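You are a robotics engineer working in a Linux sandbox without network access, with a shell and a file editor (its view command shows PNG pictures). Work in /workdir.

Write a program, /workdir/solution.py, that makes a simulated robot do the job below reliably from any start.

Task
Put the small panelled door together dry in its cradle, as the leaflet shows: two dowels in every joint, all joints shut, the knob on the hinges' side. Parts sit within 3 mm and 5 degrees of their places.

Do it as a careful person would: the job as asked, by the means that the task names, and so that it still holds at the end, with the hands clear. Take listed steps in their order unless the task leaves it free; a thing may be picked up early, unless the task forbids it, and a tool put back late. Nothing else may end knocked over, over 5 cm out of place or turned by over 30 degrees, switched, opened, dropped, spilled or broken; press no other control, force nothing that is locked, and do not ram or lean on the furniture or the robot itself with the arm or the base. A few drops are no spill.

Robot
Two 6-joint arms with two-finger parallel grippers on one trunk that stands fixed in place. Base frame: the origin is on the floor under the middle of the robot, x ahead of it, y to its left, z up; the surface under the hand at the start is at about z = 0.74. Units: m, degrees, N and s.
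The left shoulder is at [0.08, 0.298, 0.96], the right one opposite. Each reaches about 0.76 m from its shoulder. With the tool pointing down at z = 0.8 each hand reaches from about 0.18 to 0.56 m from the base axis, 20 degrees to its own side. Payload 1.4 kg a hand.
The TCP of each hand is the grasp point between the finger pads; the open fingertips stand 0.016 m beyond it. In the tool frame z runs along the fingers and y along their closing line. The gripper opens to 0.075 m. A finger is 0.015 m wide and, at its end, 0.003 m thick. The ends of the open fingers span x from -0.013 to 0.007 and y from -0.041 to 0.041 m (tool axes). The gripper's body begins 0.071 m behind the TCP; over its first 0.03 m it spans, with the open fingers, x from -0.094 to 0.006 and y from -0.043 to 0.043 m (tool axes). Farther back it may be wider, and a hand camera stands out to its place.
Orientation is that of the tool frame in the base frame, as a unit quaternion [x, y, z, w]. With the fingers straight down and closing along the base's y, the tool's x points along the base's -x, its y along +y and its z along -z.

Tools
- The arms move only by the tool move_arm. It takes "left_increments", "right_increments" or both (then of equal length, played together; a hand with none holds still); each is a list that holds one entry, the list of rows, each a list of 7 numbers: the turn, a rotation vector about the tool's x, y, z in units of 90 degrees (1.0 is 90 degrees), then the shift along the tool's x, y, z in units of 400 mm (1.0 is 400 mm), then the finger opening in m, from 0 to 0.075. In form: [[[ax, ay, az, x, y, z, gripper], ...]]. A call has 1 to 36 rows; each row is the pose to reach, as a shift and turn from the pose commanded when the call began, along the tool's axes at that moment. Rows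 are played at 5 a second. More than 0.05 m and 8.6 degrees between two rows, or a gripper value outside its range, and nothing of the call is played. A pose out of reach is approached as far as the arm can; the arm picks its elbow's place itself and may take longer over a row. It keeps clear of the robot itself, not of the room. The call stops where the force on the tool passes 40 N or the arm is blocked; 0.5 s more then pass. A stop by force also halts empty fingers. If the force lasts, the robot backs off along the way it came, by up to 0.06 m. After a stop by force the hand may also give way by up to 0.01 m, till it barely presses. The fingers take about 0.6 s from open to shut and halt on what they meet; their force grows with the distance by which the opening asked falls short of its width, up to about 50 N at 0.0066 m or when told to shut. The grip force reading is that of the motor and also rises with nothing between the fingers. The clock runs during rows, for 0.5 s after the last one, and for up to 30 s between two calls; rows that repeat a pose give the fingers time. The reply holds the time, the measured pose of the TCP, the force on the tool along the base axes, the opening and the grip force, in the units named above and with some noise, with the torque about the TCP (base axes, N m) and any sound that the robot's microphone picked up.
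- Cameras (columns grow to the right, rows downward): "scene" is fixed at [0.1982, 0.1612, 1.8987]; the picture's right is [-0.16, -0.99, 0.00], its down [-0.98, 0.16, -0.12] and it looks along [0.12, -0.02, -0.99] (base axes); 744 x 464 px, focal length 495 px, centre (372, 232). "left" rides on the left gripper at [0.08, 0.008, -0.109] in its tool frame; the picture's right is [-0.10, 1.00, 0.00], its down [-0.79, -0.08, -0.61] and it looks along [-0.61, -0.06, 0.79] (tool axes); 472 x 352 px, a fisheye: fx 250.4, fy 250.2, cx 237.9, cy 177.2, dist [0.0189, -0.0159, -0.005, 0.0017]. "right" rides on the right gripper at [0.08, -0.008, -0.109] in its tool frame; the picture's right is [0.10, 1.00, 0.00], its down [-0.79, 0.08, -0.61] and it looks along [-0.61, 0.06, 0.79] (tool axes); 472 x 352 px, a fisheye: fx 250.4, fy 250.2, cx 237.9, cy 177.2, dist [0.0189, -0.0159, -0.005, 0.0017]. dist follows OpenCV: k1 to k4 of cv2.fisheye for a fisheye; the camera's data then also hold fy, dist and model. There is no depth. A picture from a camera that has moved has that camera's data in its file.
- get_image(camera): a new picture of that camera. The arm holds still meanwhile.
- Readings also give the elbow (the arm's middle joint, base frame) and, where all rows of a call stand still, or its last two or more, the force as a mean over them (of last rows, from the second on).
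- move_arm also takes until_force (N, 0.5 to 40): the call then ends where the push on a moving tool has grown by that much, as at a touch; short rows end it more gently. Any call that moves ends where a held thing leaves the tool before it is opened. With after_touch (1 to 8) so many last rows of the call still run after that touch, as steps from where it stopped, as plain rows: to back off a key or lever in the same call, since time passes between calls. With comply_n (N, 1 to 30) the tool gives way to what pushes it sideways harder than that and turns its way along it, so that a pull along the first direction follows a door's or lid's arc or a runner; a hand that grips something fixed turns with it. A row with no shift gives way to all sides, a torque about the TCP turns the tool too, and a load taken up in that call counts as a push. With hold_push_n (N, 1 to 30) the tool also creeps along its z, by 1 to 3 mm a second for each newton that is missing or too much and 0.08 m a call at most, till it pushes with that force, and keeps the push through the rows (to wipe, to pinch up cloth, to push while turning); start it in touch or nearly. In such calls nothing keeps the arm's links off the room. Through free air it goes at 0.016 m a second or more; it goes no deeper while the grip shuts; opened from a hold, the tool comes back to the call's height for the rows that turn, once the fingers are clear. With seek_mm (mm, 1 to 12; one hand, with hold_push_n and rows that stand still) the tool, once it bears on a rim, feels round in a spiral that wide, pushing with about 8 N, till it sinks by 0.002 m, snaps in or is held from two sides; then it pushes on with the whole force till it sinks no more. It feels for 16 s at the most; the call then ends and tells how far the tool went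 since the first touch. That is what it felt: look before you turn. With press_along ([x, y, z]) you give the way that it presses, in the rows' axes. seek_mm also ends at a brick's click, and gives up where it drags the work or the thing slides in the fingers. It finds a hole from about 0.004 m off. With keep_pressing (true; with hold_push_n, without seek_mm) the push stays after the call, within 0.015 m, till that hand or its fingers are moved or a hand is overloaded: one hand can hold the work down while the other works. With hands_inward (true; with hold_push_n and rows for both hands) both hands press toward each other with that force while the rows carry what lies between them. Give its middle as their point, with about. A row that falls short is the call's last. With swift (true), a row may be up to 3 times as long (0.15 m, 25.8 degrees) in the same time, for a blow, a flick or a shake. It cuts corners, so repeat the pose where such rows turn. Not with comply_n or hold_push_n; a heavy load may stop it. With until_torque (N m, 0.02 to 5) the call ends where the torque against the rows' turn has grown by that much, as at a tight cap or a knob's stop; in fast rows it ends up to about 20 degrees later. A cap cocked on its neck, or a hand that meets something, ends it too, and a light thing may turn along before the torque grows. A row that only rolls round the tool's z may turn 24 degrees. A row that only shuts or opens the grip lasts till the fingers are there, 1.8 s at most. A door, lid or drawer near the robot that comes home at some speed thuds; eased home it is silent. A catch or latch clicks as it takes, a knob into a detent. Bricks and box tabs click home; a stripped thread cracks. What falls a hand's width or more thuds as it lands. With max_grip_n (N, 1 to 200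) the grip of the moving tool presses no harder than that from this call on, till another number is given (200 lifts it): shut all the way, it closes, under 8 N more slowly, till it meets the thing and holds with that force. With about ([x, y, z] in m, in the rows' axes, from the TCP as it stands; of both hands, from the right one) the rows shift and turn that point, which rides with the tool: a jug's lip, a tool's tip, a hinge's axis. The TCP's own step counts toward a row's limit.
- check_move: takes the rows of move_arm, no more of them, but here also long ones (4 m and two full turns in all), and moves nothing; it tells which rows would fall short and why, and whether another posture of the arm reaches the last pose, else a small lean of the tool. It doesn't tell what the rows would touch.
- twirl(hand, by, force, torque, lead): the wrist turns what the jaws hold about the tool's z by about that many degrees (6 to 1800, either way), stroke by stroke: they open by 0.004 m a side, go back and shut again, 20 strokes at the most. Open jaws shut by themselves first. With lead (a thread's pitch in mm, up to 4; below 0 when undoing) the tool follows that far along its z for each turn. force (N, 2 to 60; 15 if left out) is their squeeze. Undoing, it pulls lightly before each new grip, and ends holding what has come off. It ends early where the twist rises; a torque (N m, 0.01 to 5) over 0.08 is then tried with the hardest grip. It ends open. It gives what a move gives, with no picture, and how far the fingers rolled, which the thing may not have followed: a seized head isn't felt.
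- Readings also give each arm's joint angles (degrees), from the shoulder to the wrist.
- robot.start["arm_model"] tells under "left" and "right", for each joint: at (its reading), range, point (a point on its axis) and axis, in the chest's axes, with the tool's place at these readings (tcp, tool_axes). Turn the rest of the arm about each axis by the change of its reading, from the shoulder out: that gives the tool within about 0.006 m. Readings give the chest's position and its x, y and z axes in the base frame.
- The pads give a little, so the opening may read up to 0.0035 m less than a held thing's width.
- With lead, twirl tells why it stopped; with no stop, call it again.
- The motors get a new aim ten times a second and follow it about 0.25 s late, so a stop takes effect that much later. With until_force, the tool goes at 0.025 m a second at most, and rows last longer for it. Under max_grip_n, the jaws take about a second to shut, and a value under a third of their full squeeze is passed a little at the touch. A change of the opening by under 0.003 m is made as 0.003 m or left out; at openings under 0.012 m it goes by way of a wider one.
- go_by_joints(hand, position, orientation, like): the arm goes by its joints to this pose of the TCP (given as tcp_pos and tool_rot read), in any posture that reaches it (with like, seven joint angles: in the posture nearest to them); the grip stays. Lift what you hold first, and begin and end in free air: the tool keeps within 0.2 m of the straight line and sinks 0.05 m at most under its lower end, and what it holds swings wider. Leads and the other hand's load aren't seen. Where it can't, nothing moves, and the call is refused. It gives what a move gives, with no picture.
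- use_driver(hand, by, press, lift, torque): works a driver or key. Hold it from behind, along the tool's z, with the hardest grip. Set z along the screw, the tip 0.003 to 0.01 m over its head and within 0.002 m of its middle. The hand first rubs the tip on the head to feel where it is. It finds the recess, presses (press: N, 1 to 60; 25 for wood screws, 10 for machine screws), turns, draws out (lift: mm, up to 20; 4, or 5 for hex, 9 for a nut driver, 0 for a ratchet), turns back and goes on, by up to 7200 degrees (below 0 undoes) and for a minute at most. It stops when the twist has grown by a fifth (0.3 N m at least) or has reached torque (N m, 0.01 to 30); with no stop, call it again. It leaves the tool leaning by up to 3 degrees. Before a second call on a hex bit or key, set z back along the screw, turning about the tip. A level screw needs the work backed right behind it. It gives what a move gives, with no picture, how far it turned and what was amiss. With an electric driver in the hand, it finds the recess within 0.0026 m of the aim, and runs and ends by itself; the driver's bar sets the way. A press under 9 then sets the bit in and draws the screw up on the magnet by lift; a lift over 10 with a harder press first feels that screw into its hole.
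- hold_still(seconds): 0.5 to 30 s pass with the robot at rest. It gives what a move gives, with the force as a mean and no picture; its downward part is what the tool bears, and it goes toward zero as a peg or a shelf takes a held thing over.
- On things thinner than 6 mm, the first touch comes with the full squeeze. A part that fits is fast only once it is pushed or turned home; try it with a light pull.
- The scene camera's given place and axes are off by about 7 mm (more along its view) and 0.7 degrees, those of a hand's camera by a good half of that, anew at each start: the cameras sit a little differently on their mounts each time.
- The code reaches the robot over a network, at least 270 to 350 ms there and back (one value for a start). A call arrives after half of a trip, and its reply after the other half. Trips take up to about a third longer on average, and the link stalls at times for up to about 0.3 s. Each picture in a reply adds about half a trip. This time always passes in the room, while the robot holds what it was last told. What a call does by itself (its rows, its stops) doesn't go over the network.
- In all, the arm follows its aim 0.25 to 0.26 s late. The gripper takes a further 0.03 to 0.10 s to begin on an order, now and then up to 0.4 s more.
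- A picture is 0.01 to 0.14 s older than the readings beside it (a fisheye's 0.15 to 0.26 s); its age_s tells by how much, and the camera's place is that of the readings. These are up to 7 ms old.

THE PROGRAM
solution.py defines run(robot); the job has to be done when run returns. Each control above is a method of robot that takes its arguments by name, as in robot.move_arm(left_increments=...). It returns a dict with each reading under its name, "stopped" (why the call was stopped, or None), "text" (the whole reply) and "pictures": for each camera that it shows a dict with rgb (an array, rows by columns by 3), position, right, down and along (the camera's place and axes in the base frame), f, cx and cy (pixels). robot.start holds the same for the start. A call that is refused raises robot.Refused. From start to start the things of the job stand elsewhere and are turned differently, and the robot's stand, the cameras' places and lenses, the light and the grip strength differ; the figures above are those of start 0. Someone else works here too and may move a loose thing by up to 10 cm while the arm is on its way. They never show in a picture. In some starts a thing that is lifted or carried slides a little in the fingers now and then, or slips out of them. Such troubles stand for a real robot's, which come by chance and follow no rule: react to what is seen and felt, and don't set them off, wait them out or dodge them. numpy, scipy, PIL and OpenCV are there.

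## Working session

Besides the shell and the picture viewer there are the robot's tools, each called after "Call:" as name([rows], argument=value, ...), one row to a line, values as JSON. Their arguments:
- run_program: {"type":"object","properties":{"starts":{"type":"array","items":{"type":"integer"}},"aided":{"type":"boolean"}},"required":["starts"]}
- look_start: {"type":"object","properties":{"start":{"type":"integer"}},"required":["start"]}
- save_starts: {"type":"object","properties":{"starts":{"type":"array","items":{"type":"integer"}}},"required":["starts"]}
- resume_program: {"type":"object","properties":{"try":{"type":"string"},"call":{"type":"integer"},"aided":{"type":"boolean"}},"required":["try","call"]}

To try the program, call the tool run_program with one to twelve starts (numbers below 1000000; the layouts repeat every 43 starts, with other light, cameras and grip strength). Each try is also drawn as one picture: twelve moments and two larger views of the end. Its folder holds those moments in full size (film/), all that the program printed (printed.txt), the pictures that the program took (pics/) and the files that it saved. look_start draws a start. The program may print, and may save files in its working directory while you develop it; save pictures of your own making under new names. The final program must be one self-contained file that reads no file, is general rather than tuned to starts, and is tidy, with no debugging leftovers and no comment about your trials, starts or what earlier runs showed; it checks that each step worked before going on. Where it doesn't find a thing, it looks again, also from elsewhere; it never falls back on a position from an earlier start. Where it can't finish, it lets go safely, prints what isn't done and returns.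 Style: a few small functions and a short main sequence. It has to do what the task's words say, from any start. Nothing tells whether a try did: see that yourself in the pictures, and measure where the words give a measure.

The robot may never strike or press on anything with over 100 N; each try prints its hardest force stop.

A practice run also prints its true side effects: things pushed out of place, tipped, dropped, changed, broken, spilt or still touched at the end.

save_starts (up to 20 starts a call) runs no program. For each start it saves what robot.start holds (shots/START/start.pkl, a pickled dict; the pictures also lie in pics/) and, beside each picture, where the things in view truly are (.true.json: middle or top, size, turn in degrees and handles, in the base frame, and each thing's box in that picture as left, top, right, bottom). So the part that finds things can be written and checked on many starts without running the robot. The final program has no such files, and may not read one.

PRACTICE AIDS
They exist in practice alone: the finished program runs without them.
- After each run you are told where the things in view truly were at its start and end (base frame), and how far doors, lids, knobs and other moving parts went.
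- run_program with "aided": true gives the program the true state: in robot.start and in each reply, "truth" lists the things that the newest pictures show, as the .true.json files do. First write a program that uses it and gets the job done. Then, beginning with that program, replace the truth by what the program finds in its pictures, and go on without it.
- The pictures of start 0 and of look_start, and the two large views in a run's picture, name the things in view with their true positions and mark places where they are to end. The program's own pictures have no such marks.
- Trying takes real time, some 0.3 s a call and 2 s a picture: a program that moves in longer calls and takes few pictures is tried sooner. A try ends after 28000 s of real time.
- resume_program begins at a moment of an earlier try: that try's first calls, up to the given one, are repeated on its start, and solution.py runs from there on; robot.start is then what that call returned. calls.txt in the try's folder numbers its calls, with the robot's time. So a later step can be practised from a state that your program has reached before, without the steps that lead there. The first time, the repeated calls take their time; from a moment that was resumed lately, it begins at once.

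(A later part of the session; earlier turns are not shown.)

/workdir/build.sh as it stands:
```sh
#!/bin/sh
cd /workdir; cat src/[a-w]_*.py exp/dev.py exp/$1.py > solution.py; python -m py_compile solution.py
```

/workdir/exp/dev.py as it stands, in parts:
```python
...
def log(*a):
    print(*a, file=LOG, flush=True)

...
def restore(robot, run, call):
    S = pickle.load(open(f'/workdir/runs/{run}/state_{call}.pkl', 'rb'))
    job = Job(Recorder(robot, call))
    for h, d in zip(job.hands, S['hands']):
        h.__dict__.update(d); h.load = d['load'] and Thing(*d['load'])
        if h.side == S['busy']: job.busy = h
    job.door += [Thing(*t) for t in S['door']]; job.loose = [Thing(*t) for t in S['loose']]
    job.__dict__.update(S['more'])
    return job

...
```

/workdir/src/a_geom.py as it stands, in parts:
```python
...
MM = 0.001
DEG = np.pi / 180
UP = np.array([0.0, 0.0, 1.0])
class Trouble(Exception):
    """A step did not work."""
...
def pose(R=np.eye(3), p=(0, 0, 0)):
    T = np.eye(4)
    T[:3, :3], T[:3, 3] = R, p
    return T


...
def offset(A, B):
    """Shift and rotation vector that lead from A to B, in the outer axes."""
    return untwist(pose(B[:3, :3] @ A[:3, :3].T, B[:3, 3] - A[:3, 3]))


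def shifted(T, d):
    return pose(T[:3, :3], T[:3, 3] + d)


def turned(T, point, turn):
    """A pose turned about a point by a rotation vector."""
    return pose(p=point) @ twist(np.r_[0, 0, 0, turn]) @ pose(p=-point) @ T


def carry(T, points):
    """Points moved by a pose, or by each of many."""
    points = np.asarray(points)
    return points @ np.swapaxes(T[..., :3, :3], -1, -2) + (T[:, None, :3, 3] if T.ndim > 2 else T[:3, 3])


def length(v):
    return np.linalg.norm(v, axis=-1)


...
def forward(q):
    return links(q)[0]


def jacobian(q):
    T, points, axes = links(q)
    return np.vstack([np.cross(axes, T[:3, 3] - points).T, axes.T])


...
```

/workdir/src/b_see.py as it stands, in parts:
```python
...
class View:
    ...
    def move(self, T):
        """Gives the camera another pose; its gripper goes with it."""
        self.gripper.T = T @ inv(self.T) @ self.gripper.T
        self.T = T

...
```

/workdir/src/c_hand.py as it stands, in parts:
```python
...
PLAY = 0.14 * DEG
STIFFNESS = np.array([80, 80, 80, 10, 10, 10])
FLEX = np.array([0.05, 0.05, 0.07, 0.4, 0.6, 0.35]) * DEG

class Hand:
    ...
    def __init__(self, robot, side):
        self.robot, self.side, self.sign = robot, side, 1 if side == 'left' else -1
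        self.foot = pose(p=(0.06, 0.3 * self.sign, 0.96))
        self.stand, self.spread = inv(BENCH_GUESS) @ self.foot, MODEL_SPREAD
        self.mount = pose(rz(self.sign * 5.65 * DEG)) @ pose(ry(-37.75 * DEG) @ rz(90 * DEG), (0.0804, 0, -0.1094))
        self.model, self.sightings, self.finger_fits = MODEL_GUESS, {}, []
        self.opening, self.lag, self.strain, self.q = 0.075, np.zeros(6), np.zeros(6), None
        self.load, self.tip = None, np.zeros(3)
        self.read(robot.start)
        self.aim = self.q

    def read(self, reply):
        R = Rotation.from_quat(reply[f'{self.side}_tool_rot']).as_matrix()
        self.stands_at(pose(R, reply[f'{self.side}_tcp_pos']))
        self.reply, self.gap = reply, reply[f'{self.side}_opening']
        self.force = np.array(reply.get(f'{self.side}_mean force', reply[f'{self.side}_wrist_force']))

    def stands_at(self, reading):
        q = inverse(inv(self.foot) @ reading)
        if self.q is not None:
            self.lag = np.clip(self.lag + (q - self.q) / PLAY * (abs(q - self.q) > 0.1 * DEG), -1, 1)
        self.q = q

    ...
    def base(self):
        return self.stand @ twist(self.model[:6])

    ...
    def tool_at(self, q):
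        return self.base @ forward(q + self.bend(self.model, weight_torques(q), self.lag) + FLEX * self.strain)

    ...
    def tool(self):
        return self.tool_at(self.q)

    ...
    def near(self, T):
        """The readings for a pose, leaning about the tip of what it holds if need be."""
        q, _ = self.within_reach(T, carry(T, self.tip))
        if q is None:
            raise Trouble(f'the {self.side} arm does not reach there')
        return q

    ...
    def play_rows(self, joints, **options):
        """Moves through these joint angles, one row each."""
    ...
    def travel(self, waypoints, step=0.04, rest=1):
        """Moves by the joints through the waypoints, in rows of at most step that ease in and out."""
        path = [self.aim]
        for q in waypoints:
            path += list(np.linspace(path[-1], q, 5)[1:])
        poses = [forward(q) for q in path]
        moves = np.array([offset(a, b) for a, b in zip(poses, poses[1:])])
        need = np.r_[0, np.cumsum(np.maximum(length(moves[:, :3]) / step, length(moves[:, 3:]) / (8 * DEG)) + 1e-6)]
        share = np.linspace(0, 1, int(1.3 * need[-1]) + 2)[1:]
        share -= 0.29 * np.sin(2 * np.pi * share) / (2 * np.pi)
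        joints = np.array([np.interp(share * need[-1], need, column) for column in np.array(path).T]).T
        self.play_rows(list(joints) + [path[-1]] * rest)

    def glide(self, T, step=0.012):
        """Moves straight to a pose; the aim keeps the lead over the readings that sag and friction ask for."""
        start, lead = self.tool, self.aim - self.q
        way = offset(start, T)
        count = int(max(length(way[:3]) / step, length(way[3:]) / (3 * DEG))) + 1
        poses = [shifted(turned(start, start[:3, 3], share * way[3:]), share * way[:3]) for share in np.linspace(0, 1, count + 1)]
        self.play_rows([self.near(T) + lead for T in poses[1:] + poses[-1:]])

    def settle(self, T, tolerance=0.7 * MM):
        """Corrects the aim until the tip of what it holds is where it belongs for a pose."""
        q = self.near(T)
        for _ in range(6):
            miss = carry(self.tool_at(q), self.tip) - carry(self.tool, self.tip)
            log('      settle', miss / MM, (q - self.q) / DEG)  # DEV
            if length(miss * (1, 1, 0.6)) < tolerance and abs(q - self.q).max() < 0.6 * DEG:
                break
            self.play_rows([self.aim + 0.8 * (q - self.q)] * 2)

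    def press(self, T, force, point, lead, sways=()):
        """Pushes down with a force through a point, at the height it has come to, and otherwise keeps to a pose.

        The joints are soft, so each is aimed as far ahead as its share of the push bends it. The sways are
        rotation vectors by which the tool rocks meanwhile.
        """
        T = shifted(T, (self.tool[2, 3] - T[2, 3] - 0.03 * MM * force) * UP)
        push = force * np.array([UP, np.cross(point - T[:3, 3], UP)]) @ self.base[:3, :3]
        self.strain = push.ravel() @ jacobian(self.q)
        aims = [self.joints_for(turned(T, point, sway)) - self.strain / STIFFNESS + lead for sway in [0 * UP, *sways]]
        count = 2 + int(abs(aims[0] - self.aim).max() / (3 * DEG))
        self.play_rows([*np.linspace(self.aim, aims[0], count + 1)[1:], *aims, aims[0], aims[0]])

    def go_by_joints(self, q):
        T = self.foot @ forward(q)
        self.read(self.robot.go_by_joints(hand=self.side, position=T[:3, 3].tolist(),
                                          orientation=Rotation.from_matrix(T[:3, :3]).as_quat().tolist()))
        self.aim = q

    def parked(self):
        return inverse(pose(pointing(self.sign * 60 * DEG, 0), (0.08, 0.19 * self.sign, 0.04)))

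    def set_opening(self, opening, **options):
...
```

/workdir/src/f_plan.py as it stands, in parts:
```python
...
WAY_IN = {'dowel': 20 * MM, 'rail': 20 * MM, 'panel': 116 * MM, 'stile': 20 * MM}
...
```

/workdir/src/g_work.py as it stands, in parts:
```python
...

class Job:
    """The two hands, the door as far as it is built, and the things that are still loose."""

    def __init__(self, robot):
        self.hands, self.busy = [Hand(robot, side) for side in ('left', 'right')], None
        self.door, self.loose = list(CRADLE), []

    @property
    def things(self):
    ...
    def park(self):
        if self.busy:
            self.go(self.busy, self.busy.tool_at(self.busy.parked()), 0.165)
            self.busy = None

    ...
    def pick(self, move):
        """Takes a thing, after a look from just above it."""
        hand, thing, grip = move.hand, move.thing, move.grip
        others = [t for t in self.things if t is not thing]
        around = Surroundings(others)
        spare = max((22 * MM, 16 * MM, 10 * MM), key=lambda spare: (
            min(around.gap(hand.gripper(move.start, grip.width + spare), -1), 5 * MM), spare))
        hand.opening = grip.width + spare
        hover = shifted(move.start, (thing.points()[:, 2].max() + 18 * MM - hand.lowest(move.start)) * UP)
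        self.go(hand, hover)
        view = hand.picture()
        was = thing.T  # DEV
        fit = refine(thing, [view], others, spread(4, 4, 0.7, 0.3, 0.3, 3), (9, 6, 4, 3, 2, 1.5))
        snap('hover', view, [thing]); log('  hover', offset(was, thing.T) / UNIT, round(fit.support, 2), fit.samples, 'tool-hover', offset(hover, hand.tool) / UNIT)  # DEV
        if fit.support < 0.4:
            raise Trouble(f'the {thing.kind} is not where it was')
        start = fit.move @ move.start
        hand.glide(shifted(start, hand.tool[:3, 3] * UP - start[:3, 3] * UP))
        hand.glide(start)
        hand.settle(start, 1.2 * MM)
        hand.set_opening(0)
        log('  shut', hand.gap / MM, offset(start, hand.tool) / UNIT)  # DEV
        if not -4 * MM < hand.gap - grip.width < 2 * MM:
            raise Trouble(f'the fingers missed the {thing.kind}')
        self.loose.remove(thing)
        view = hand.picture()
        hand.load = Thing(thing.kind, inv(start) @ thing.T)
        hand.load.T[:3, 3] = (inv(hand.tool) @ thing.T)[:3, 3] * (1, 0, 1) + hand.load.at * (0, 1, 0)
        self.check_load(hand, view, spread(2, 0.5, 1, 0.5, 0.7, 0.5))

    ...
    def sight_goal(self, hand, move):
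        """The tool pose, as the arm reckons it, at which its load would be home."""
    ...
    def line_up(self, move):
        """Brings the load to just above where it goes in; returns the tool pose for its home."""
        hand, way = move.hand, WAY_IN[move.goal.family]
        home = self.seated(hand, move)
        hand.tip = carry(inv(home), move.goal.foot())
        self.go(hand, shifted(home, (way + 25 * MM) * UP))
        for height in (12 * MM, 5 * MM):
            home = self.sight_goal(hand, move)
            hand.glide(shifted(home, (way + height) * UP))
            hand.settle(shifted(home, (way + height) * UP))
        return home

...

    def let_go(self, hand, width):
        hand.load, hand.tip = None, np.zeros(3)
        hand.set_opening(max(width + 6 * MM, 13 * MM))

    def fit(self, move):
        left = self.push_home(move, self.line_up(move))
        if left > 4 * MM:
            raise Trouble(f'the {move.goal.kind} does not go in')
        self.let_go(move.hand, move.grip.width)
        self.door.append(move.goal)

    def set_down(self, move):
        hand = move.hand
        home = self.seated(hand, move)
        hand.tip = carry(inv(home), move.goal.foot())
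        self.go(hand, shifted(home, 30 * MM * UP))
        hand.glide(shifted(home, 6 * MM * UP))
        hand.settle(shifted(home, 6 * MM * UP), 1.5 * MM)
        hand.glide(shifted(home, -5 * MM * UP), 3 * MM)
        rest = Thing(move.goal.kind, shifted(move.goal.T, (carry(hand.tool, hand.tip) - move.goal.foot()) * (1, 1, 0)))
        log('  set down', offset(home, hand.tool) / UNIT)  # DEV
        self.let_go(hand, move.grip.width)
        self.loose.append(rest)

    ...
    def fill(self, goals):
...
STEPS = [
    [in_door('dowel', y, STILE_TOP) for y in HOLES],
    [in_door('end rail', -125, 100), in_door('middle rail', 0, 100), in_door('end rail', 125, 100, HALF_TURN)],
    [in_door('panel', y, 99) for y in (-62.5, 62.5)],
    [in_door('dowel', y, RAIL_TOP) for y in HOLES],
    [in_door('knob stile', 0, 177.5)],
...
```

View /workdir/v/m.png

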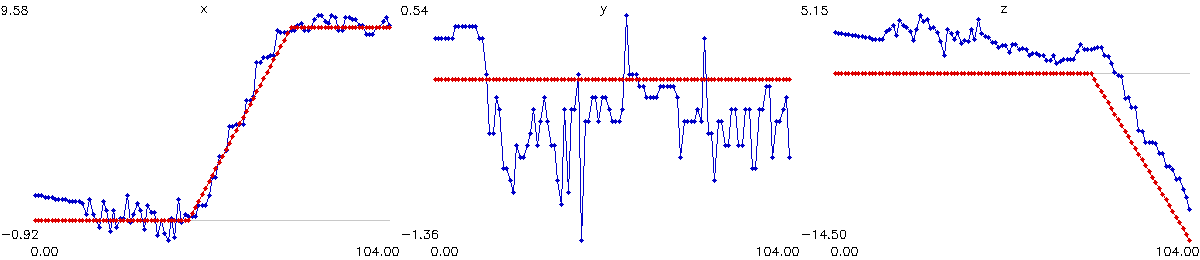

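```bash
cd /workdir
python - <<'E'
p='/workdir/src/c_hand.py'; s=open(p).read()
old=s[s.index('    def glide('):s.index('    def go_by_joints')]
s=s.replace(old,'''    def glide(self, T, step=0.012):
        """Moves straight to a pose."""
        start = self.tool_at(self.aim - self.bias)
        way = offset(start, T)
        count = int(max(length(way[:3]) / step, length(way[3:]) / (3 * DEG))) + 1
        poses = [shifted(turned(start, start[:3, 3], k * way[3:]), k * way[:3]) for k in np.linspace(0, 1, count + 1)]
        self.play_rows([self.near(T) + self.bias for T in poses[1:] + poses[-1:]])

    def settle(self, T, tolerance):
        """Comes down to a pose from a little above, each time with a better bias, until the tip is where it belongs."""
        q = self.near(T)
        for _ in range(5):
            self.play_rows([self.near(shifted(T, 10 * MM * share * UP)) + self.bias + (-1) ** k * share * SHAKE
                            for k, share in enumerate((1, 1, 0.8, 0.6, 0.4, 0.2, 0, 0))])
            miss = carry(self.tool_at(q), self.tip) - carry(self.tool, self.tip)
            log('      settle', miss / MM, (q - self.q) / DEG)  # DEV
            if length(miss * (1, 1, 0.5)) < tolerance and abs(q - self.q).max() < 0.8 * DEG:
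                break
            self.bias = self.bias + 0.7 * (q - self.q)

    def press(self, T, force, sways=()):
        """Pushes the tip down with a force, at the height it has come to, and otherwise keeps to a pose.

        The joints are soft, so each is aimed as far ahead as its share of the push bends it. The sways are
        rotation vectors by which the tool rocks meanwhile. Returns how far above its place the tip then is.
        """
        level = shifted(T, (self.above(T) - 0.04 * MM * force) * UP)
        tip = carry(level, self.tip)
        self.strain = force * (np.array([UP, np.cross(tip - level[:3, 3], UP)]) @ self.base[:3, :3]).ravel() @ jacobian(self.q)
        aims = [self.near(turned(level, tip, sway)) - self.strain / STIFFNESS + self.bias for sway in [0 * UP, *sways]]
        count = 2 + int(abs(aims[0] - self.aim).max() / (3 * DEG))
        self.play_rows([*np.linspace(self.aim, aims[0], count + 1)[1:], *aims[1:], aims[0], aims[0]])
        log('  press', force, len(sways), (carry(self.tool, self.tip) - carry(T, self.tip)) / MM, offset(T, self.tool)[3:] / DEG, self.force)  # DEV
        return self.above(T)

    def above(self, T):
        """How much higher the tip is than it would be at a pose."""
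        return (carry(self.tool, self.tip) - carry(T, self.tip))[2]

''')
s=s.replace("FLEX = np","SHAKE = np.array([0.3, 0, 0, 0, 0.75, 0.7]) * DEG\nDESCENT_BIAS = np.array([0, 0.4, 0, 0, 0, 0]) * DEG\nFLEX = np")
s=s.replace("self.load, self.tip = None, np.zeros(3)","self.load, self.tip, self.bias = None, np.zeros(3), DESCENT_BIAS")
s=s.replace('''        path = [self.aim]
        for q in waypoints:''','''        path, self.bias = [self.aim], DESCENT_BIAS
        for q in waypoints:''')
open(p,'w').write(s)
p='/workdir/src/g_work.py'; s=open(p).read()
s=s.replace('''        hand.glide(shifted(start, hand.tool[:3, 3] * UP - start[:3, 3] * UP))
        hand.glide(start)
        hand.settle(start, 1.2 * MM)
''','''        hand.settle(shifted(fit.move @ hover, -10 * MM * UP), 1.5 * MM)
        hand.glide(start, 6 * MM)
''')
old=s[s.index("        for height in (12 * MM"):s.index("    def let_go")]
s=s.replace(old,'''        for height, tolerance in ((12 * MM, 2 * MM), (4 * MM, 0.8 * MM)):
            home = self.sight_goal(hand, move)
            hand.settle(shifted(home, (way + height) * UP), tolerance)
        return home

    def push_home(self, move, home):
        hand, way = move.hand, WAY_IN[move.goal.family]
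        hand.glide(shifted(home, (way - 6 * MM) * UP), 2 * MM)
        log('  touch', (carry(hand.tool, hand.tip) - carry(home, hand.tip)) / MM, hand.force)  # DEV
        left = [hand.press(home, force) for force in (6, 12)][-1]
        sways = np.outer((0.6, 1, 0.6, -0.6, -1, -0.6) * 2, SWAYS[move.goal.family]) * DEG
        if left < way - 2 * MM:
            for force in (15, 18, 21, 24, 27, 29, 29):
                was, left = left, hand.press(home, force, sways)
                if left < 0.5 * MM and was - left < 0.6 * MM:
                    break
        return [hand.press(home, force) for force in (7, -1)][0]

''')
s=s.replace("        hand.settle(shifted(home, 6 * MM * UP), 1.5 * MM)","        hand.settle(shifted(home, 6 * MM * UP), 2 * MM)").replace("        hand.glide(shifted(home, 6 * MM * UP))\n","")
s=s.replace("class Job:","SWAYS = {'dowel': (0, 0, 5), 'rail': (2.5, 0, 0), 'panel': (0, 1, 0), 'stile': (3, 0, 0)}\n\n\nclass Job:")
open(p,'w').write(s)
E
sed -i 's/h.__dict__.update(d); h.load/h.__dict__.update(d); h.load/' exp/dev.py; ./build.sh f1
cat > L <<'E'
#!/bin/sh
grep -v -e '^    [a-z]' -e '^  sight' -e '^  File' -e '~~' -e '^^^^' /workdir/runs/$1*/log.txt | cut -c1-150
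E
chmod +x L
```

```text
(no output)
```

Call:
resume_program(try="020_start0", call=112)

```text
start 0: the program ran to its end; ended at 541 s after 138 calls; force stops 0; side effects: door dowel is still touched; picture: runs/025_start0/film.png
truly, at the start (base frame, m): knob stile middle [0.335, -0.048, 0.762], turned -89.0 degrees; end rail middle [0.374, 0.313, 0.795], turned -98.0 degrees; twin-grooved rail middle [0.335, 0.171, 0.795], turned 97.0 degrees; end rail middle [0.413, 0.66, 0.795], turned -166.0 degrees; plywood door panel middle [0.315, 0.563, 0.806], turned -69.0 degrees; plywood door panel middle [0.357, 0.45, 0.806], turned -69.0 degrees; fluted dowel middle [0.255, 0.01, 0.76], turned 90.0 degrees; fluted dowel middle [0.267, 0.124, 0.76], turned 43.0 degrees; fluted dowel middle [0.36, 0.123, 0.76], turned -177.0 degrees; fluted dowel middle [0.588, -0.182, 0.76], turned 179.0 degrees; fluted dowel middle [0.458, -0.045, 0.76], turned 120.0 degrees; fluted dowel middle [0.395, 0.084, 0.76], turned -167.0 degrees; fluted dowel middle [0.375, 0.195, 0.76], turned -150.0 degrees; fluted dowel middle [0.265, 0.047, 0.76], turned 160.0 degrees; fluted dowel middle [0.42, 0.004, 0.76], turned 122.0 degrees; fluted dowel middle [0.32, -0.271, 0.76], turned -129.0 degrees
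truly, at the end (base frame, m): knob stile middle [0.335, -0.048, 0.762], turned -89.0 degrees; end rail middle [0.374, 0.313, 0.795], turned -98.0 degrees; end rail middle [0.413, 0.66, 0.795], turned -166.0 degrees; plywood door panel middle [0.315, 0.563, 0.806], turned -69.0 degrees; plywood door panel middle [0.357, 0.45, 0.806], turned -69.0 degrees; fluted dowel middle [0.495, 0.355, 0.784], turned 163.0 degrees; fluted dowel middle [0.498, 0.105, 0.805], turned 118.0 degrees; fluted dowel middle [0.36, 0.123, 0.76], turned -177.0 degrees; fluted dowel middle [0.588, -0.182, 0.76], turned 179.0 degrees; fluted dowel middle [0.458, -0.045, 0.76], turned 120.0 degrees; fluted dowel middle [0.495, 0.231, 0.784], turned -164.0 degrees; fluted dowel middle [0.375, 0.195, 0.76], turned -150.0 degrees; fluted dowel middle [0.495, 0.083, 0.784], turned -135.0 degrees; fluted dowel middle [0.495, 0.208, 0.784], turned 146.0 degrees; fluted dowel middle [0.32, -0.271, 0.76], turned -129.0 degrees; fluted dowel middle [0.495, 0.333, 0.785], turned -45.0 degrees
<run_path>.Trouble: the dowel does not go in
```

```bash
cd /workdir; ./L 025 | grep -v -e load -e locate | head -150
```

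```text
MOVE @112 left dowel [ 98.5 -26.4  20.4] yaw -17 pitch 20 -> [  0. 114.  45.] yaw -0 pitch 20 cost 3.1
  hover [ 1.1 -0.3  0.1  0.   0.1 -0.1] 0.89 48 tool-hover [ 2.6  2.9  3.4  0.3 -0.2  0.3]
      settle [ 0.3 -1.2 -0.8] [-0.1  0.2 -0.2 -0.1 -0.   0.3]
  shut 8.5 [ 0.1  1.4 -0.4  0.2  0.2 -0. ]
      settle [-0.3  0.8 -1.3] [ 0.1 -0.1  0.5 -0.5  0.1  0. ]
      settle [-0.   0.2 -1.7] [ 0.   0.1  0.3 -0.5 -0.  -0.1]
      settle [ 1.8 -0.5  1.3] [-0.1  0.  -0.3  0.   0.2  0.3]
      settle [-0.1 -0.4 -0. ] [-0.1  0.1 -0.1  0.2  0.   0.1]
  touch [-0.2  0.2 18.6] [-2.5  0.2  3.1]
  press 6 0 [ 0.5  1.  18.6] [ 0.2 -0.1  0.1] [ 0.1 -0.   6.4]
  press 12 0 [ 1.1  2.3 16.6] [ 0.6 -0.1  0.1] [ 1.1  0.  11.5]
  press 15 12 [ 0.6  1.7 11.8] [ 0.6  0.2 -0.2] [ 0.6  0.7 14.5]
  press 18 12 [0.3 2.9 6.4] [ 0.8  0.1 -0.3] [-0.9  0.9 15.5]
  press 21 12 [0.3 2.5 0.9] [ 0.7  0.1 -0.9] [ 0.4  0.4 19.3]
  press 24 12 [-0.5  2.4 -0. ] [ 0.8  0.1 -0.7] [ 0.3  0.9 25.7]
  press 27 12 [-2.   2.7 -4.2] [ 0.8  0.5 -0.8] [-1.7 -0.8 26. ]
  press 29 12 [-1.5  2.8 -4.3] [ 0.7  0.3 -0.9] [-2.   0.7 30.5]
  press 7 0 [1.1 1.8 0.4] [ 0.6 -0.3 -0.7] [ 1.7 -0.2 12. ]
  press -1 0 [-0.4  0.7  0.1] [ 0.4  0.  -0.8] [0.1 0.2 0. ]
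== checkpoint 141 t=289
MOVE @141 left dowel [-100.3 -135.5   20.2] yaw -2 pitch 20 -> [ 0. 11. 45.] yaw -0 pitch 20 cost 3.4
  hover [ 0.3 -0.5 -0.   0.1 -0.   0.1] 0.96 48 tool-hover [ 1.1 -0.2  4.1 -0.3 -0.   0.2]
      settle [ 1.1 -0.  -0.9] [ 0.1  0.2 -0.1 -0.2  0.  -0. ]
  shut 8.5 [-1.6  0.7 -0.2  0.1  0.1 -0.2]
      settle [ 0.2 -0.3 -1.1] [ 0.   0.1  0.1 -0.2 -0.1  0.1]
      settle [ 1.  -0.4 -1.1] [-0.   0.3 -0.2 -0.2 -0.   0.1]
      settle [-0.5  1.4  0.8] [ 0.1 -0.2  0.2  0.   0.1  0. ]
      settle [1.  0.9 0.9] [ 0.2  0.  -0.2  0.2 -0.2 -0.2]
      settle [-1.5  0.6 -1.1] [ 0.  -0.3  0.9 -0.7  0.1  0. ]
      settle [ 0.5 -1.3  0. ] [-0.1  0.3 -0.5  0.4 -0.   0.2]
  touch [ 0.3  0.8 18.9] [-0.7 -0.6  4. ]
  press 6 0 [ 1.2  0.8 20. ] [-0.2 -0.4  0. ] [ 1.2 -0.5  8. ]
  press 12 0 [ 0.5  0.7 16.8] [-0.1 -0.1  0. ] [ 0.3 -0.2 11.3]
  press 15 12 [ 0.6  1.7 12.8] [ 0.1 -0.  -0.8] [ 1.1 -0.4 13.7]
  press 18 12 [0.9 2.2 7.5] [ 0.3 -0.1 -0.3] [-0.6 -0.8 16.1]
  press 21 12 [1.  1.8 0.9] [ 0.1  0.  -0.5] [ 1.4 -0.5 19. ]
  press 24 12 [-0.   2.5 -0.9] [ 0.4  0.  -1. ] [ 0.4  0.1 25.4]
  press 27 12 [-1.4  2.8 -4.9] [ 0.3  0.3 -0.9] [-2.3  0.7 28. ]
  press 29 12 [-0.9  3.1 -4.9] [ 0.5  0.1 -1.1] [ 0.7  0.5 30.7]
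  press 7 0 [ 1.1  1.3 -0.5] [ 0.2 -0.6 -0.9] [-0.6  0.4 10.9]
  press -1 0 [-0.3  0.4 -0.8] [ 0.2 -0.1 -0.6] [-2.4  0.9 -0.7]
== checkpoint 172 t=365
MOVE @172 left dowel [-240.  -210.5   20.2] yaw -72 pitch 20 -> [  0. 136.  45.] yaw -0 pitch 20 cost 3.4
  hover [ 1.1  0.5 -0.1 -0.  -0.   0.1] 0.93 48 tool-hover [ 0.8  1.6  2.2 -0.  -0.2  0.5]
      settle [ 0.4  0.1 -0.5] [ 0.1  0.   0.1 -0.3 -0.1  0.1]
  shut 8.5 [-0.9 -0.1 -0.5  0.2 -0.  -0.2]
      settle [-1.3  0.  -1.6] [ 0.1 -0.1  0.6 -0.5 -0.1  0.1]
      settle [ 0.1  1.  -0.6] [ 0.1  0.   0.1 -0.2  0.  -0.1]
      settle [-2.5 -0.5 -0.4] [ 0.  -0.3  0.6 -0.1 -0.   0.1]
      settle [ 1.7 -0.2  0.9] [-0.1  0.1 -0.3  0.1  0.  -0. ]
      settle [ 0.3  0.1 -0.1] [ 0.1  0.   0.  -0.1 -0.   0.2]
  touch [-0.8  0.9 19.2] [-0.7  0.5  3.6]
  press 6 0 [ 0.3  1.1 20.1] [ 0.2 -0.2  0. ] [1.  0.2 7.4]
  press 12 0 [ 0.3  1.7 16.5] [0.7 0.2 0.1] [-0.2  0.2 11.1]
  press 15 12 [-0.1  2.   9.1] [ 0.8  0.2 -0.4] [ 0.7  0.4 12.8]
  press 18 12 [-0.5  2.3  1.7] [ 0.6 -0.1 -0.9] [ 1.6  0.8 15.5]
  press 21 12 [-2.3  3.  -0.3] [ 0.5  0.4 -0.9] [ 2.1  0.3 19.8]
  press 24 12 [-2.   2.8 -0.3] [ 0.5  0.3 -0.6] [ 1.   0.7 24.7]
  press 7 0 [-0.5  2.1  0. ] [ 0.4 -0.1 -0.4] [-1.3 -0.1  9.8]
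  press -1 0 [-1.6  0.8 -0.1] [ 0.2  0.1 -0.2] [-2.1  0.3 -1.1]
== checkpoint 200 t=432
MOVE @200 left dowel [-230.8 -173.6   20. ] yaw -85 pitch 20 -> [   0. -136.   45.] yaw -30 pitch 20 cost 3.3
  hover [ 1.1  0.1 -0.1  0.1 -0.   0. ] 0.94 48 tool-hover [ 0.9  0.7  0.  -0.  -0.2  0.6]
      settle [-0.  -0.7  1. ] [-0.  -0.1 -0.1  0.1 -0.1  0.1]
  shut 8.5 [-0.4  1.4  0.3  0.2  0.1 -0.1]
      settle [ 0.3 -0.2 -0.3] [ 0.1 -0.1  0.2 -0.3 -0.1  0. ]
      settle [ 0.6 -0.6 -0.7] [-0.1  0.1 -0.  -0.2  0.1  0.1]
      settle [ 0.3  0.5 -0.3] [ 0.1  0.   0.  -0.1 -0.1 -0.1]
  touch [ 0.2  0.1 20.5] [-0.9  0.   2.9]
  press 6 0 [ 0.4  1.1 17.5] [ 0.2 -0.   0.2] [-0.5  0.4  5.2]
  press 12 0 [ 0.6  0.9 14.1] [ 0.3 -0.2  0.2] [ 0.8 -0.6 11.3]
  press 15 12 [-0.   1.3  2.3] [ 0.6  0.2 -0.6] [ 2.2 -0.6 11. ]
  press 18 12 [1.4 1.8 0.5] [ 0.6 -0.4 -0.6] [-0.5  0.7 18.9]
  press 21 12 [-0.1  2.3 -1.1] [ 0.7 -0.1 -0.8] [ 0.6 -0.3 21.7]
  press 24 12 [-0.4  1.2 -0.9] [ 0.7 -0.1 -0.9] [ 0.6  0.4 25.6]
  press 7 0 [ 0.5  1.  -0.2] [ 0.3 -0.7 -0.6] [ 1.9 -1.1  8.1]
  press -1 0 [-0.5  1.6 -0.4] [ 0.3 -0.3 -0.4] [-2.5  1.4 -1.5]
== checkpoint 226 t=492
MOVE @226 left dowel [-228.8  -96.2   20. ] yaw -74 pitch 20 -> [   0. -114.   45.] yaw -0 pitch 20 cost 3.6
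  hover [-0.1 -0.5  0.2  0.   0.1 -0. ] 0.98 48 tool-hover [ 1.6 -0.7  2.8 -0.1 -0.4  0.1]
      settle [ 0.4  0.2 -1.7] [ 0.1  0.3  0.2 -0.7 -0.   0.2]
  shut 8.5 [-0.6  0.9 -0.1  0.3  0.2 -0.2]
      settle [ 0.4 -0.4 -1.4] [-0.  -0.   0.5 -0.6  0.1  0.3]
      settle [ 0.8 -1.3  1.4] [-0.1 -0.1 -0.2 -0.  -0.1  0.1]
      settle [-0.5  2.4 -1.2] [ 0.2 -0.2  0.6 -0.4 -0.1 -0.2]
      settle [1.  0.3 1. ] [ 0.  -0.1 -0.1  0.   0.1  0.1]
      settle [ 0.7 -1.8  2.1] [-0.2  0.  -0.6  0.4 -0.  -0. ]
      settle [-0.3 -0.2 -1.5] [-0.  -0.   0.4 -0.5 -0.   0.2]
  touch [ 1.9  0.2 21.4] [-0.6  0.3  3.3]
  press 6 0 [ 3.1  0.2 22.5] [ 0.1 -0.7 -0. ] [ 1.1 -0.7  6.8]
  press 12 0 [ 3.5  0.3 22.8] [ 0.1 -0.4  0. ] [-0.8  0.2 11.4]
  press 7 0 [ 3.   0.1 22.6] [ 0.1 -0.4  0.2] [ 0.4 -0.2  7.7]
  press -1 0 [ 2.   0.9 21.9] [ 0.1 -0.1  0.1] [-0.5  0.1 -0.6]
Traceback (most recent call last):
<run_path>.Trouble: the dowel does not go in
```

```bash
cd /workdir; python - <<'E'
p='/workdir/src/c_hand.py'; s=open(p).read()
old=s[s.index('    def glide('):s.index('    def press(')]
s=s.replace(old,'''    def steer(self, T, heights):
        """Comes down through heights in mm over a pose, and corrects the aim each time for sag and friction."""
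        for height in heights:
            q = self.near(shifted(T, height * MM * UP))
            way = offset(forward(self.aim), forward(q + self.bias))
            count = 1 + int(max(length(way[:3]) / (8 * MM), length(way[3:]) / (3 * DEG)))
            self.play_rows([*np.linspace(self.aim, q + self.bias, count + 1)[1:], q + self.bias])
            self.bias = self.bias + 0.5 * (q - self.q)
            log('      steer', height, (carry(self.tool, self.tip) - carry(self.tool_at(q), self.tip)) / MM, (self.q - q) / DEG)  # DEV

''')
s=s.replace("SHAKE = np.array([0.3, 0, 0, 0, 0.75, 0.7]) * DEG\n","")
s=s.replace(" / PLAY * (abs(q - self.q) > 0.1 * DEG), -1, 1)"," / PLAY, -1, 1)")
s=s.replace("self.strain / STIFFNESS + self.bias for","self.strain / STIFFNESS for")
open(p,'w').write(s)
p='/workdir/src/g_work.py'; s=open(p).read()
s=s.replace('''        hand.settle(shifted(fit.move @ hover, -10 * MM * UP), 1.5 * MM)
        hand.glide(start, 6 * MM)
''','''        top = (hover[2, 3] - start[2, 3]) / MM
        hand.steer(start, [top - 6, top - 12, *np.linspace(top - 12, 0, int(top / 14) + 1)[1:]])
''')
old=s[s.index("        for height, tolerance in"):s.index("    def let_go")]
s=s.replace(old,'''        hand.steer(shifted(self.sight_goal(hand, move), way * UP), (19, 14, 10, 7))
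        return self.sight_goal(hand, move)

    def start_in(self, move):
        """Sets the load on where it goes in, until a light push sinks it; returns the tool pose for its home."""
        hand, way = move.hand, WAY_IN[move.goal.family]
        for doubt in (0, 0, -1.5, 1.5, -3, 3):
            home = self.line_up(move)
            home = shifted(home, doubt * MM * np.cross(home[:3, 1], UP))
            hand.steer(shifted(home, way * UP), (5, 3.5, 2, 0.5, -1.5, -4))
            if [hand.press(home, force) for force in (7, 13)][-1] < way - 1.5 * MM:
                return home
            hand.press(home, 0)
        raise Trouble(f'the {move.goal.kind} does not go in')

    def push_home(self, hand, home, family):
        """Pushes ever harder, rocking the load, until it sinks no more; returns how far it then stands proud."""
        sways, left = np.outer((0.6, 1, 0.6, -0.6, -1, -0.6) * 2, SWAYS[family]) * DEG, np.inf
        for force in (16, 19, 22, 25, 28, 28, 28):
            was, left = left, hand.press(home, force, sways)
            if left < -1.5 * MM or left < 1.5 * MM and was - left < MM:
                break
        return [hand.press(home, force) for force in (8, 0)][0]

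''')
s=s.replace("self.push_home(move, self.line_up(move))","self.push_home(move.hand, self.start_in(move), move.goal.family)")
s=s.replace('''        hand.settle(shifted(home, 6 * MM * UP), 2 * MM)
        hand.glide(shifted(home, -5 * MM * UP), 3 * MM)
''','''        hand.steer(home, (18, 9, 4, 0, -3))
''')
open(p,'w').write(s)
E
cat > exp/f1.py <<'E'

@guarded
def run(robot):
    job = restore(robot, '025_start0', 226)
    job.fill(STEPS[0])
    job.fill(STEPS[1])
    job.park()
E
./build.sh f1
```

```text
(no output)
```

Call:
resume_program(try="025_start0", call=226)

```text
start 0: the program ran to its end; ended at 730 s after 135 calls; force stops 0; side effects: none; picture: runs/026_start0/film.png
truly, at the start (base frame, m): knob stile middle [0.335, -0.048, 0.762], turned -89.0 degrees; end rail middle [0.374, 0.313, 0.795], turned -98.0 degrees; twin-grooved rail middle [0.335, 0.171, 0.795], turned 97.0 degrees; end rail middle [0.413, 0.66, 0.795], turned -166.0 degrees; plywood door panel middle [0.315, 0.563, 0.806], turned -69.0 degrees; plywood door panel middle [0.357, 0.45, 0.806], turned -69.0 degrees; fluted dowel middle [0.255, 0.01, 0.76], turned 90.0 degrees; fluted dowel middle [0.267, 0.124, 0.76], turned 43.0 degrees; fluted dowel middle [0.36, 0.123, 0.76], turned -177.0 degrees; fluted dowel middle [0.588, -0.182, 0.76], turned 179.0 degrees; fluted dowel middle [0.458, -0.045, 0.76], turned 120.0 degrees; fluted dowel middle [0.395, 0.084, 0.76], turned -167.0 degrees; fluted dowel middle [0.375, 0.195, 0.76], turned -150.0 degrees; fluted dowel middle [0.265, 0.047, 0.76], turned 160.0 degrees; fluted dowel middle [0.42, 0.004, 0.76], turned 122.0 degrees; fluted dowel middle [0.32, -0.271, 0.76], turned -129.0 degrees
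truly, at the end (base frame, m): knob stile middle [0.335, -0.048, 0.762], turned -89.0 degrees; end rail middle [0.495, 0.345, 0.84], turned -90.0 degrees; twin-grooved rail middle [0.495, 0.22, 0.84], turned 90.0 degrees; end rail middle [0.494, 0.095, 0.84], turned 90.0 degrees; plywood door panel middle [0.315, 0.563, 0.806], turned -69.0 degrees; plywood door panel middle [0.357, 0.45, 0.806], turned -69.0 degrees; fluted dowel middle [0.495, 0.106, 0.784], turned 108.0 degrees; fluted dowel middle [0.36, 0.123, 0.76], turned -177.0 degrees; fluted dowel middle [0.588, -0.182, 0.76], turned 179.0 degrees; fluted dowel middle [0.458, -0.045, 0.76], turned 120.0 degrees; fluted dowel middle [0.375, 0.195, 0.76], turned -150.0 degrees; fluted dowel middle [0.494, 0.084, 0.784], turned -135.0 degrees; fluted dowel middle [0.32, -0.271, 0.76], turned -129.0 degrees; fluted dowel middle [0.388, -0.226, 0.76], turned -106.0 degrees; slotted block middle [0.336, 0.506, 0.754], turned -69.0 degrees; wide top board middle [0.317, -0.677, 0.764], turned -90.0 degrees
```

```bash
cd /workdir; ./L 026 | head -120
```

```text
MOVE @226 left dowel [-228.8  -96.2   20. ] yaw -74 pitch 20 -> [   0. -114.   45.] yaw -0 pitch 20 cost 3.6
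  hover [-0.2 -0.6  0.2  0.   0.1 -0. ] 0.92 48 tool-hover [ 1.1 -0.8  2.6  0.1 -0.3  0.1]
      steer 28.689587529869513 [-1.4  0.8  0.3] [-0.3 -0.3  0.2  0.2  0.4  0.1]
      steer 22.689587529869513 [ 0.4 -0.7  0.7] [-0.2  0.2 -0.5  0.5  0.3  0.1]
      steer 11.344793764934757 [ 0.5 -0.7 -0.5] [-0.   0.3 -0.3  0.  -0.1  0.1]
      steer 0.0 [-0.1 -0.1  0.9] [ 0.  -0.2 -0.1  0.3 -0.1 -0. ]
  shut 8.5 [-0.5  0.1  0.3 -0.1 -0.1  0.1]
  load [ 0.3  0.  -0.4  0.1  0.4 -0. ] 0.92 26
  load [ 0.  -0.1 -0.1 -0.   0.   0. ] 0.81 26
  locate [-0.2 -0.2  0.   0.  -0.1 -0. ] 0.81 471 seat [-0.1 -0.7 -0.   0.   0.  -0. ] 0.87
      steer 19 [-1.6  0.1 -0.5] [-0.1 -0.3  0.7 -0.4 -0.  -0.2]
      steer 14 [-0.1  0.3  0.7] [ 0.  -0.1  0.   0.  -0.1 -0.2]
      steer 10 [ 0.3 -0.1  1.4] [ 0.  -0.2  0.  -0.  -0.1 -0.1]
      steer 7 [-0.6  0.7 -2.2] [ 0.1  0.4 -0.3  0.3 -0.1  0.2]
  load [-0.2  0.   0.1 -0.  -0.2  0. ] 0.81 26
  locate [-0.2  0.3 -0.   0.1 -0.1 -0. ] 0.8 422 seat [-0.1 -0.6 -0.  -0.   0.  -0. ] 0.84
      steer 5 [-0.6  0.3 -0.7] [-0.1  0.2 -0.1  0.2  0.1  0.1]
      steer 3.5 [-0.4  0.5  0.3] [-0.   0.1 -0.3  0.4  0.1  0. ]
      steer 2 [-0.4  0.4  1.4] [-0.   0.  -0.4  0.6  0.1  0.1]
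      steer 0.5 [ 1.  -0.2  0.5] [ 0.   0.  -0.1 -0.1  0.   0. ]
      steer -1.5 [0.7 0.  2. ] [ 0.  -0.2 -0.1  0.1  0.1  0. ]
      steer -4 [0.5 0.2 3.7] [ 0.1 -0.3 -0.3  0.6  0.  -0. ]
  press 7 0 [ 0.4 -0.  17.8] [-0.2 -0.3  0. ] [ 0.7 -0.5  6.3]
  press 13 0 [ 0.8  0.1 14.7] [ 0.  -0.   0.2] [ 1.1 -0.9 11.7]
  press 16 12 [-0.3  0.1  2.6] [ 0.3  0.3 -0.4] [ 0.8 -0.1  9.4]
  press 19 12 [1.1 0.3 0.9] [ 0.2 -0.4 -0.9] [ 1.5 -1.  18.2]
  press 22 12 [-0.9  0.4 -1.1] [ 0.1  0.  -1.1] [ 1.5 -0.8 21.7]
  press 25 12 [-0.2  0.8 -1.1] [ 0.3  0.1 -1.1] [ 1.1  0.1 25.3]
  press 8 0 [ 0.6 -0.3 -0.3] [ 0.1 -0.1 -0.7] [0.  0.4 8.9]
  press 0 0 [-0.6  0.6 -1.1] [ 0.3  0.2 -0.5] [-1.9  0.9 -0.4]
== checkpoint 260 t=556
MOVE @260 left end rail [-120.9   93.5   55. ] yaw -8 pitch 15 -> [  0. 125. 100.] yaw -0 pitch 15 cost 0.8
  hover [ 0.6 -0.6 -0.8 -0.2 -0.2  0.4] 0.87 186 tool-hover [ 1.2  1.2  3.   0.5 -0.4  0.3]
      steer 43.744997555036726 [1.  1.3 0.9] [-0.1  0.  -0.2  0.1  0.5 -0.3]
      steer 37.744997555036726 [-1.   0.3 -0.5] [ 0.1  0.2 -0.1  0.3 -0.  -0. ]
      steer 25.16333170335782 [0.2 0.6 0.4] [ 0.1  0.1 -0.3  0.3 -0.1 -0. ]
      steer 12.58166585167891 [0.6 0.1 0.6] [ 0.   0.2 -0.4  0.3 -0.  -0. ]
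      steer 0.0 [-1.  -0.4 -1.3] [-0.1  0.1  0.3 -0.2  0.1  0.1]
  shut 49.599999999999994 [-1.2 -0.4 -1.4  0.   0.2  0.1]
  load [-0.6  0.1 -0.2  0.1  0.2  0.3] 0.76 159
  load [ 0.1  0.  -0.1  0.   0.1  0.1] 0.76 157
  locate [ 0.1  0.2 -0.5  0.   0.  -0.1] 0.84 555 seat [-0.1 -1.2 -0.   0.1  0.   0.1] 0.84
      steer 19 [-3.2 -1.3 -4.7] [-0.1  1.  -0.6  0.8 -0.1 -0.4]
      steer 14 [-2.1 -0.4 -4.3] [ 0.   0.7 -0.1  0.2 -0.1 -0.2]
      steer 10 [-1.9 -1.1 -2.3] [ 0.   0.3 -0.   0.2 -0.2  0.1]
      steer 7 [ 0.5 -0.1  0.2] [ 0.1 -0.1  0.1 -0.2 -0.2  0. ]
  load [ 0.  -0.  -0.   0.1  0.1  0.2] 0.8 159
  locate [-0.2  0.2 -0.5  0.   0.  -0. ] 0.86 532 seat [-0.1  0.1  0.  -0.1  0.   0. ] 0.85
      steer 5 [-0.4 -0.7  1.2] [-0.1 -0.2  0.   0.1  0.1  0.4]
      steer 3.5 [ 0.3 -0.2  2.1] [-0.  -0.3  0.1  0.   0.   0.1]
      steer 2 [ 0.5 -0.2  1.8] [-0.1 -0.3  0.1 -0.1  0.2  0.3]
      steer 0.5 [1.  0.7 1.3] [ 0.1 -0.3  0.2 -0.3 -0.  -0.1]
      steer -1.5 [0.3 0.5 1.2] [ 0.  -0.3  0.2 -0.2  0.1 -0.1]
      steer -4 [0.7 0.5 3.6] [ 0.  -0.4 -0.1  0.2  0.1 -0.1]
  press 7 0 [-0.7 -0.7  9.9] [-0.2  0.5 -0.1] [ 1.2 -0.5  1.8]
  press 13 0 [0.9 0.2 1.8] [-0.   0.6 -0.2] [ 2.7  0.2 11.8]
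  press 16 12 [1.2 0.4 1.4] [ 0.1 -0.2 -0. ] [ 3.   0.  16.7]
  press 19 12 [0.7 0.5 1.3] [-0.  -0.1 -0. ] [ 0.  -0.1 18.7]
  press 8 0 [-0.2  0.   0.5] [-0.1  0.1 -0.1] [ 0.5 -0.3  7.3]
  press 0 0 [-0.9 -0.3  0.1] [-0.1  0.2 -0.1] [-0.1  0.2 -0.6]
== checkpoint 293 t=610
MOVE @293 left middle rail [-160.6  -49.    55. ] yaw 7 pitch 15 -> [  0.   0. 100.] yaw -0 pitch 15 cost 1.0
  hover [ 0.5 -0.7 -0.3 -0.  -0.2  0. ] 0.9 197 tool-hover [-0.4  0.9  3.4 -0.3 -0.1 -0.1]
      steer 43.2746959946401 [-1.8  1.1 -0.2] [ 0.2 -0.1  0.1  0.4 -0.4 -0.4]
      steer 37.2746959946401 [-0.2  0.3  0.5] [-0.  -0.1  0.   0.1  0.2  0.1]
      steer 24.849797329760065 [0.1 1.  1.1] [ 0.1 -0.4  0.2 -0.   0.1 -0. ]
      steer 12.424898664880033 [ 0.2  0.4 -1.8] [ 0.1  0.4  0.  -0.2  0.   0. ]
      steer 0.0 [ 0.4 -0.5  0.6] [-0.2  0.2 -0.4  0.4  0.2  0.1]
  shut 49.599999999999994 [ 0.1  0.5 -0.   0.3 -0.   0. ]
  load [-0.3 -0.5 -0.3  0.8  0.2 -0. ] 0.79 172
  load [ 0.1 -0.  -0.   0.   0.1  0.1] 0.71 173
  locate [ 0.4  0.  -0.8  0.2  0.1 -0. ] 0.81 732 seat [-0.1 -0.4 -0.   0.   0.  -0. ] 0.77
      steer 19 [-2.5  1.  -1.9] [-0.1  0.2  0.   0.3  0.3 -0.1]
      steer 14 [-0.7  1.2 -0.7] [ 0.   0.2 -0.2  0.3  0.2 -0.1]
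      steer 10 [-1.   0.5  0.6] [-0.1  0.2 -0.4  0.6  0.2 -0.1]
      steer 7 [-1.5  0.3 -1.7] [ 0.   0.1  0.2 -0.  -0.  -0.1]
  load [-0.1 -0.1  0.1  0.1 -0.   0. ] 0.71 173
  locate [ 0.4  0.2 -0.5  0.1  0.1 -0. ] 0.83 707 seat [-0.1 -0.3 -0.   0.   0.  -0. ] 0.81
      steer 5 [-0.3 -1.1  0.1] [-0.1 -0.   0.1 -0.  -0.1 -0.2]
      steer 3.5 [ 1.  -0.9  0.7] [-0.  -0.1  0.  -0.2 -0.   0.2]
      steer 2 [ 0.6 -0.8  0.2] [-0.  -0.  -0.  -0.1 -0.1  0.1]
      steer 0.5 [ 1.3 -0.6  1.2] [ 0.1 -0.1 -0.1 -0.  -0.2  0.2]
      steer -1.5 [0.8 0.1 0.6] [ 0.1 -0.2  0.2 -0.2 -0.1  0.1]
      steer -4 [ 0.5 -0.3  1.6] [ 0.  -0.3  0.1 -0.  -0.1  0.1]
  press 7 0 [ 1.1 -0.4 18.3] [-0.1 -0.3  0.1] [ 0.4 -0.4  6.7]
  press 13 0 [-0.4  0.1  2.4] [ 0.2  1.  -0.1] [ 1.1 -0.5  7.8]
  press 16 12 [ 1.1 -0.8  1.2] [-0.2 -0.3 -0.5] [-0.5  1.  15.4]
  press 19 12 [ 1.  -0.7  1.5] [-0.3 -0.4 -0.4] [-0.4  0.3 18.1]
  press 8 0 [ 0.8 -0.9  0.7] [-0.2  0.2 -0.4] [-0.9  0.1  6.8]
  press 0 0 [-0.3 -1.4  0.9] [-0.4  0.  -0.3] [ 1.  -0.5  1.1]
== checkpoint 326 t=664
MOVE @326 left end rail [-82.7 439.7  55. ] yaw 104 pitch 15 -> [   0. -125.  100.] yaw -0 pitch 15 cost 1.5
  hover [ 0.9  1.6 -0.7  0.1 -0.3 -0.2] 0.95 186 tool-hover [ 1.5 -0.7 -6.7 -0.5  0.4 -0.1]
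      steer 43.695534445232866 [ 0.1 -0.4 -2. ] [-0.   0.8 -1.   0.8  0.   0.1]
      steer 37.695534445232866 [-0.7 -0.2 -2.9] [ 0.   0.8 -0.8  0.6  0.   0. ]
      steer 25.13035629682191 [-0.3 -1.3 -2.6] [-0.1  0.6 -0.5  0.6  0.2  0.2]
      steer 12.565178148410954 [-1.2 -0.9 -1.8] [ 0.  -0.6  1.6 -1.1 -0.   0.1]
      steer 0.0 [1.4 1.6 7.1] [-0.  -0.8 -0.1  0.   0.1  0.2]
  shut 49.599999999999994 [ 1.   1.3  7.1  0.5 -0.6 -0.1]
  load [-0.   1.   0.1 -1.4  0.3  0.3] 0.81 167
  load [ 0.1 -0.1 -0.5  0.   0.4  0. ] 0.76 167
  locate [ 0.5  0.3 -1.3  0.2  0.2 -0.1] 0.82 755 seat [-0.2  0.  -0.  -0.   0.  -0.1] 0.78
      steer 19 [-3.   2.7 -8.2] [ 0.1  1.3 -0.5  0.6  0.1 -0.1]
      steer 14 [-1.9  1.8 -4. ] [ 0.   0.6 -0.3  0.4  0.2  0.1]
      steer 10 [-1.4  1.4 -1.8] [ 0.   0.6 -0.6  0.7  0.1  0.1]
      steer 7 [ 0.7  0.5 -0.4] [-0.  -0.   0.1 -0.2  0.2  0.1]
  load [ 0. -0. -0.  0. -0.  0.] 0.78 167
  locate [ 0.7  0.7 -1.   0.1  0.2 -0. ] 0.82 712 seat [-0.2  0.2 -0.   0.   0.  -0.1] 0.74
      steer 5 [ 0.1  0.2 -1.5] [-0.  -0.3  0.9 -0.8  0.1 -0. ]
      steer 3.5 [ 0.3  0.6 -0.1] [ 0.  -0.3  0.6 -0.5  0.1 -0. ]
      steer 2 [-0.6  0.4  1.9] [ 0.1 -0.1 -0.3  0.5 -0.2 -0.3]
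      steer 0.5 [ 1.3 -0.4  1.3] [ 0.1 -0.3  0.2 -0.4 -0.1 -0.2]
      steer -1.5 [ 0.9 -1.   1.6] [-0.1 -0.2  0.1 -0.2 -0.  -0.2]
      steer -4 [ 0.  -0.9  2.1] [-0.  -0.3  0.1 -0.  -0.1  0.3]
  press 7 0 [ 1.3 -0.4 18.1] [-0.3 -0.4 -0. ] [ 1.7 -1.2  6.5]
  press 13 0 [-0.6  1.7  1.8] [0.4 0.6 0. ] [ 1.7 -1.6  7.6]
  press 16 12 [0.9 2.1 1.2] [ 0.4 -0.1 -0.2] [-0.5 -0.7 14.7]
  press 19 12 [0.6 3.4 0.8] [ 0.8 -0.3 -0.2] [ 0.3 -0.2 17.7]
  press 8 0 [0.4 3.3 0.6] [ 0.7 -0.2 -0.2] [ 1.9 -1.3  8.6]
  press 0 0 [-0.8  3.2  1. ] [ 0.7 -0.1  0.1] [-3.3  1.7 -1.6]
```

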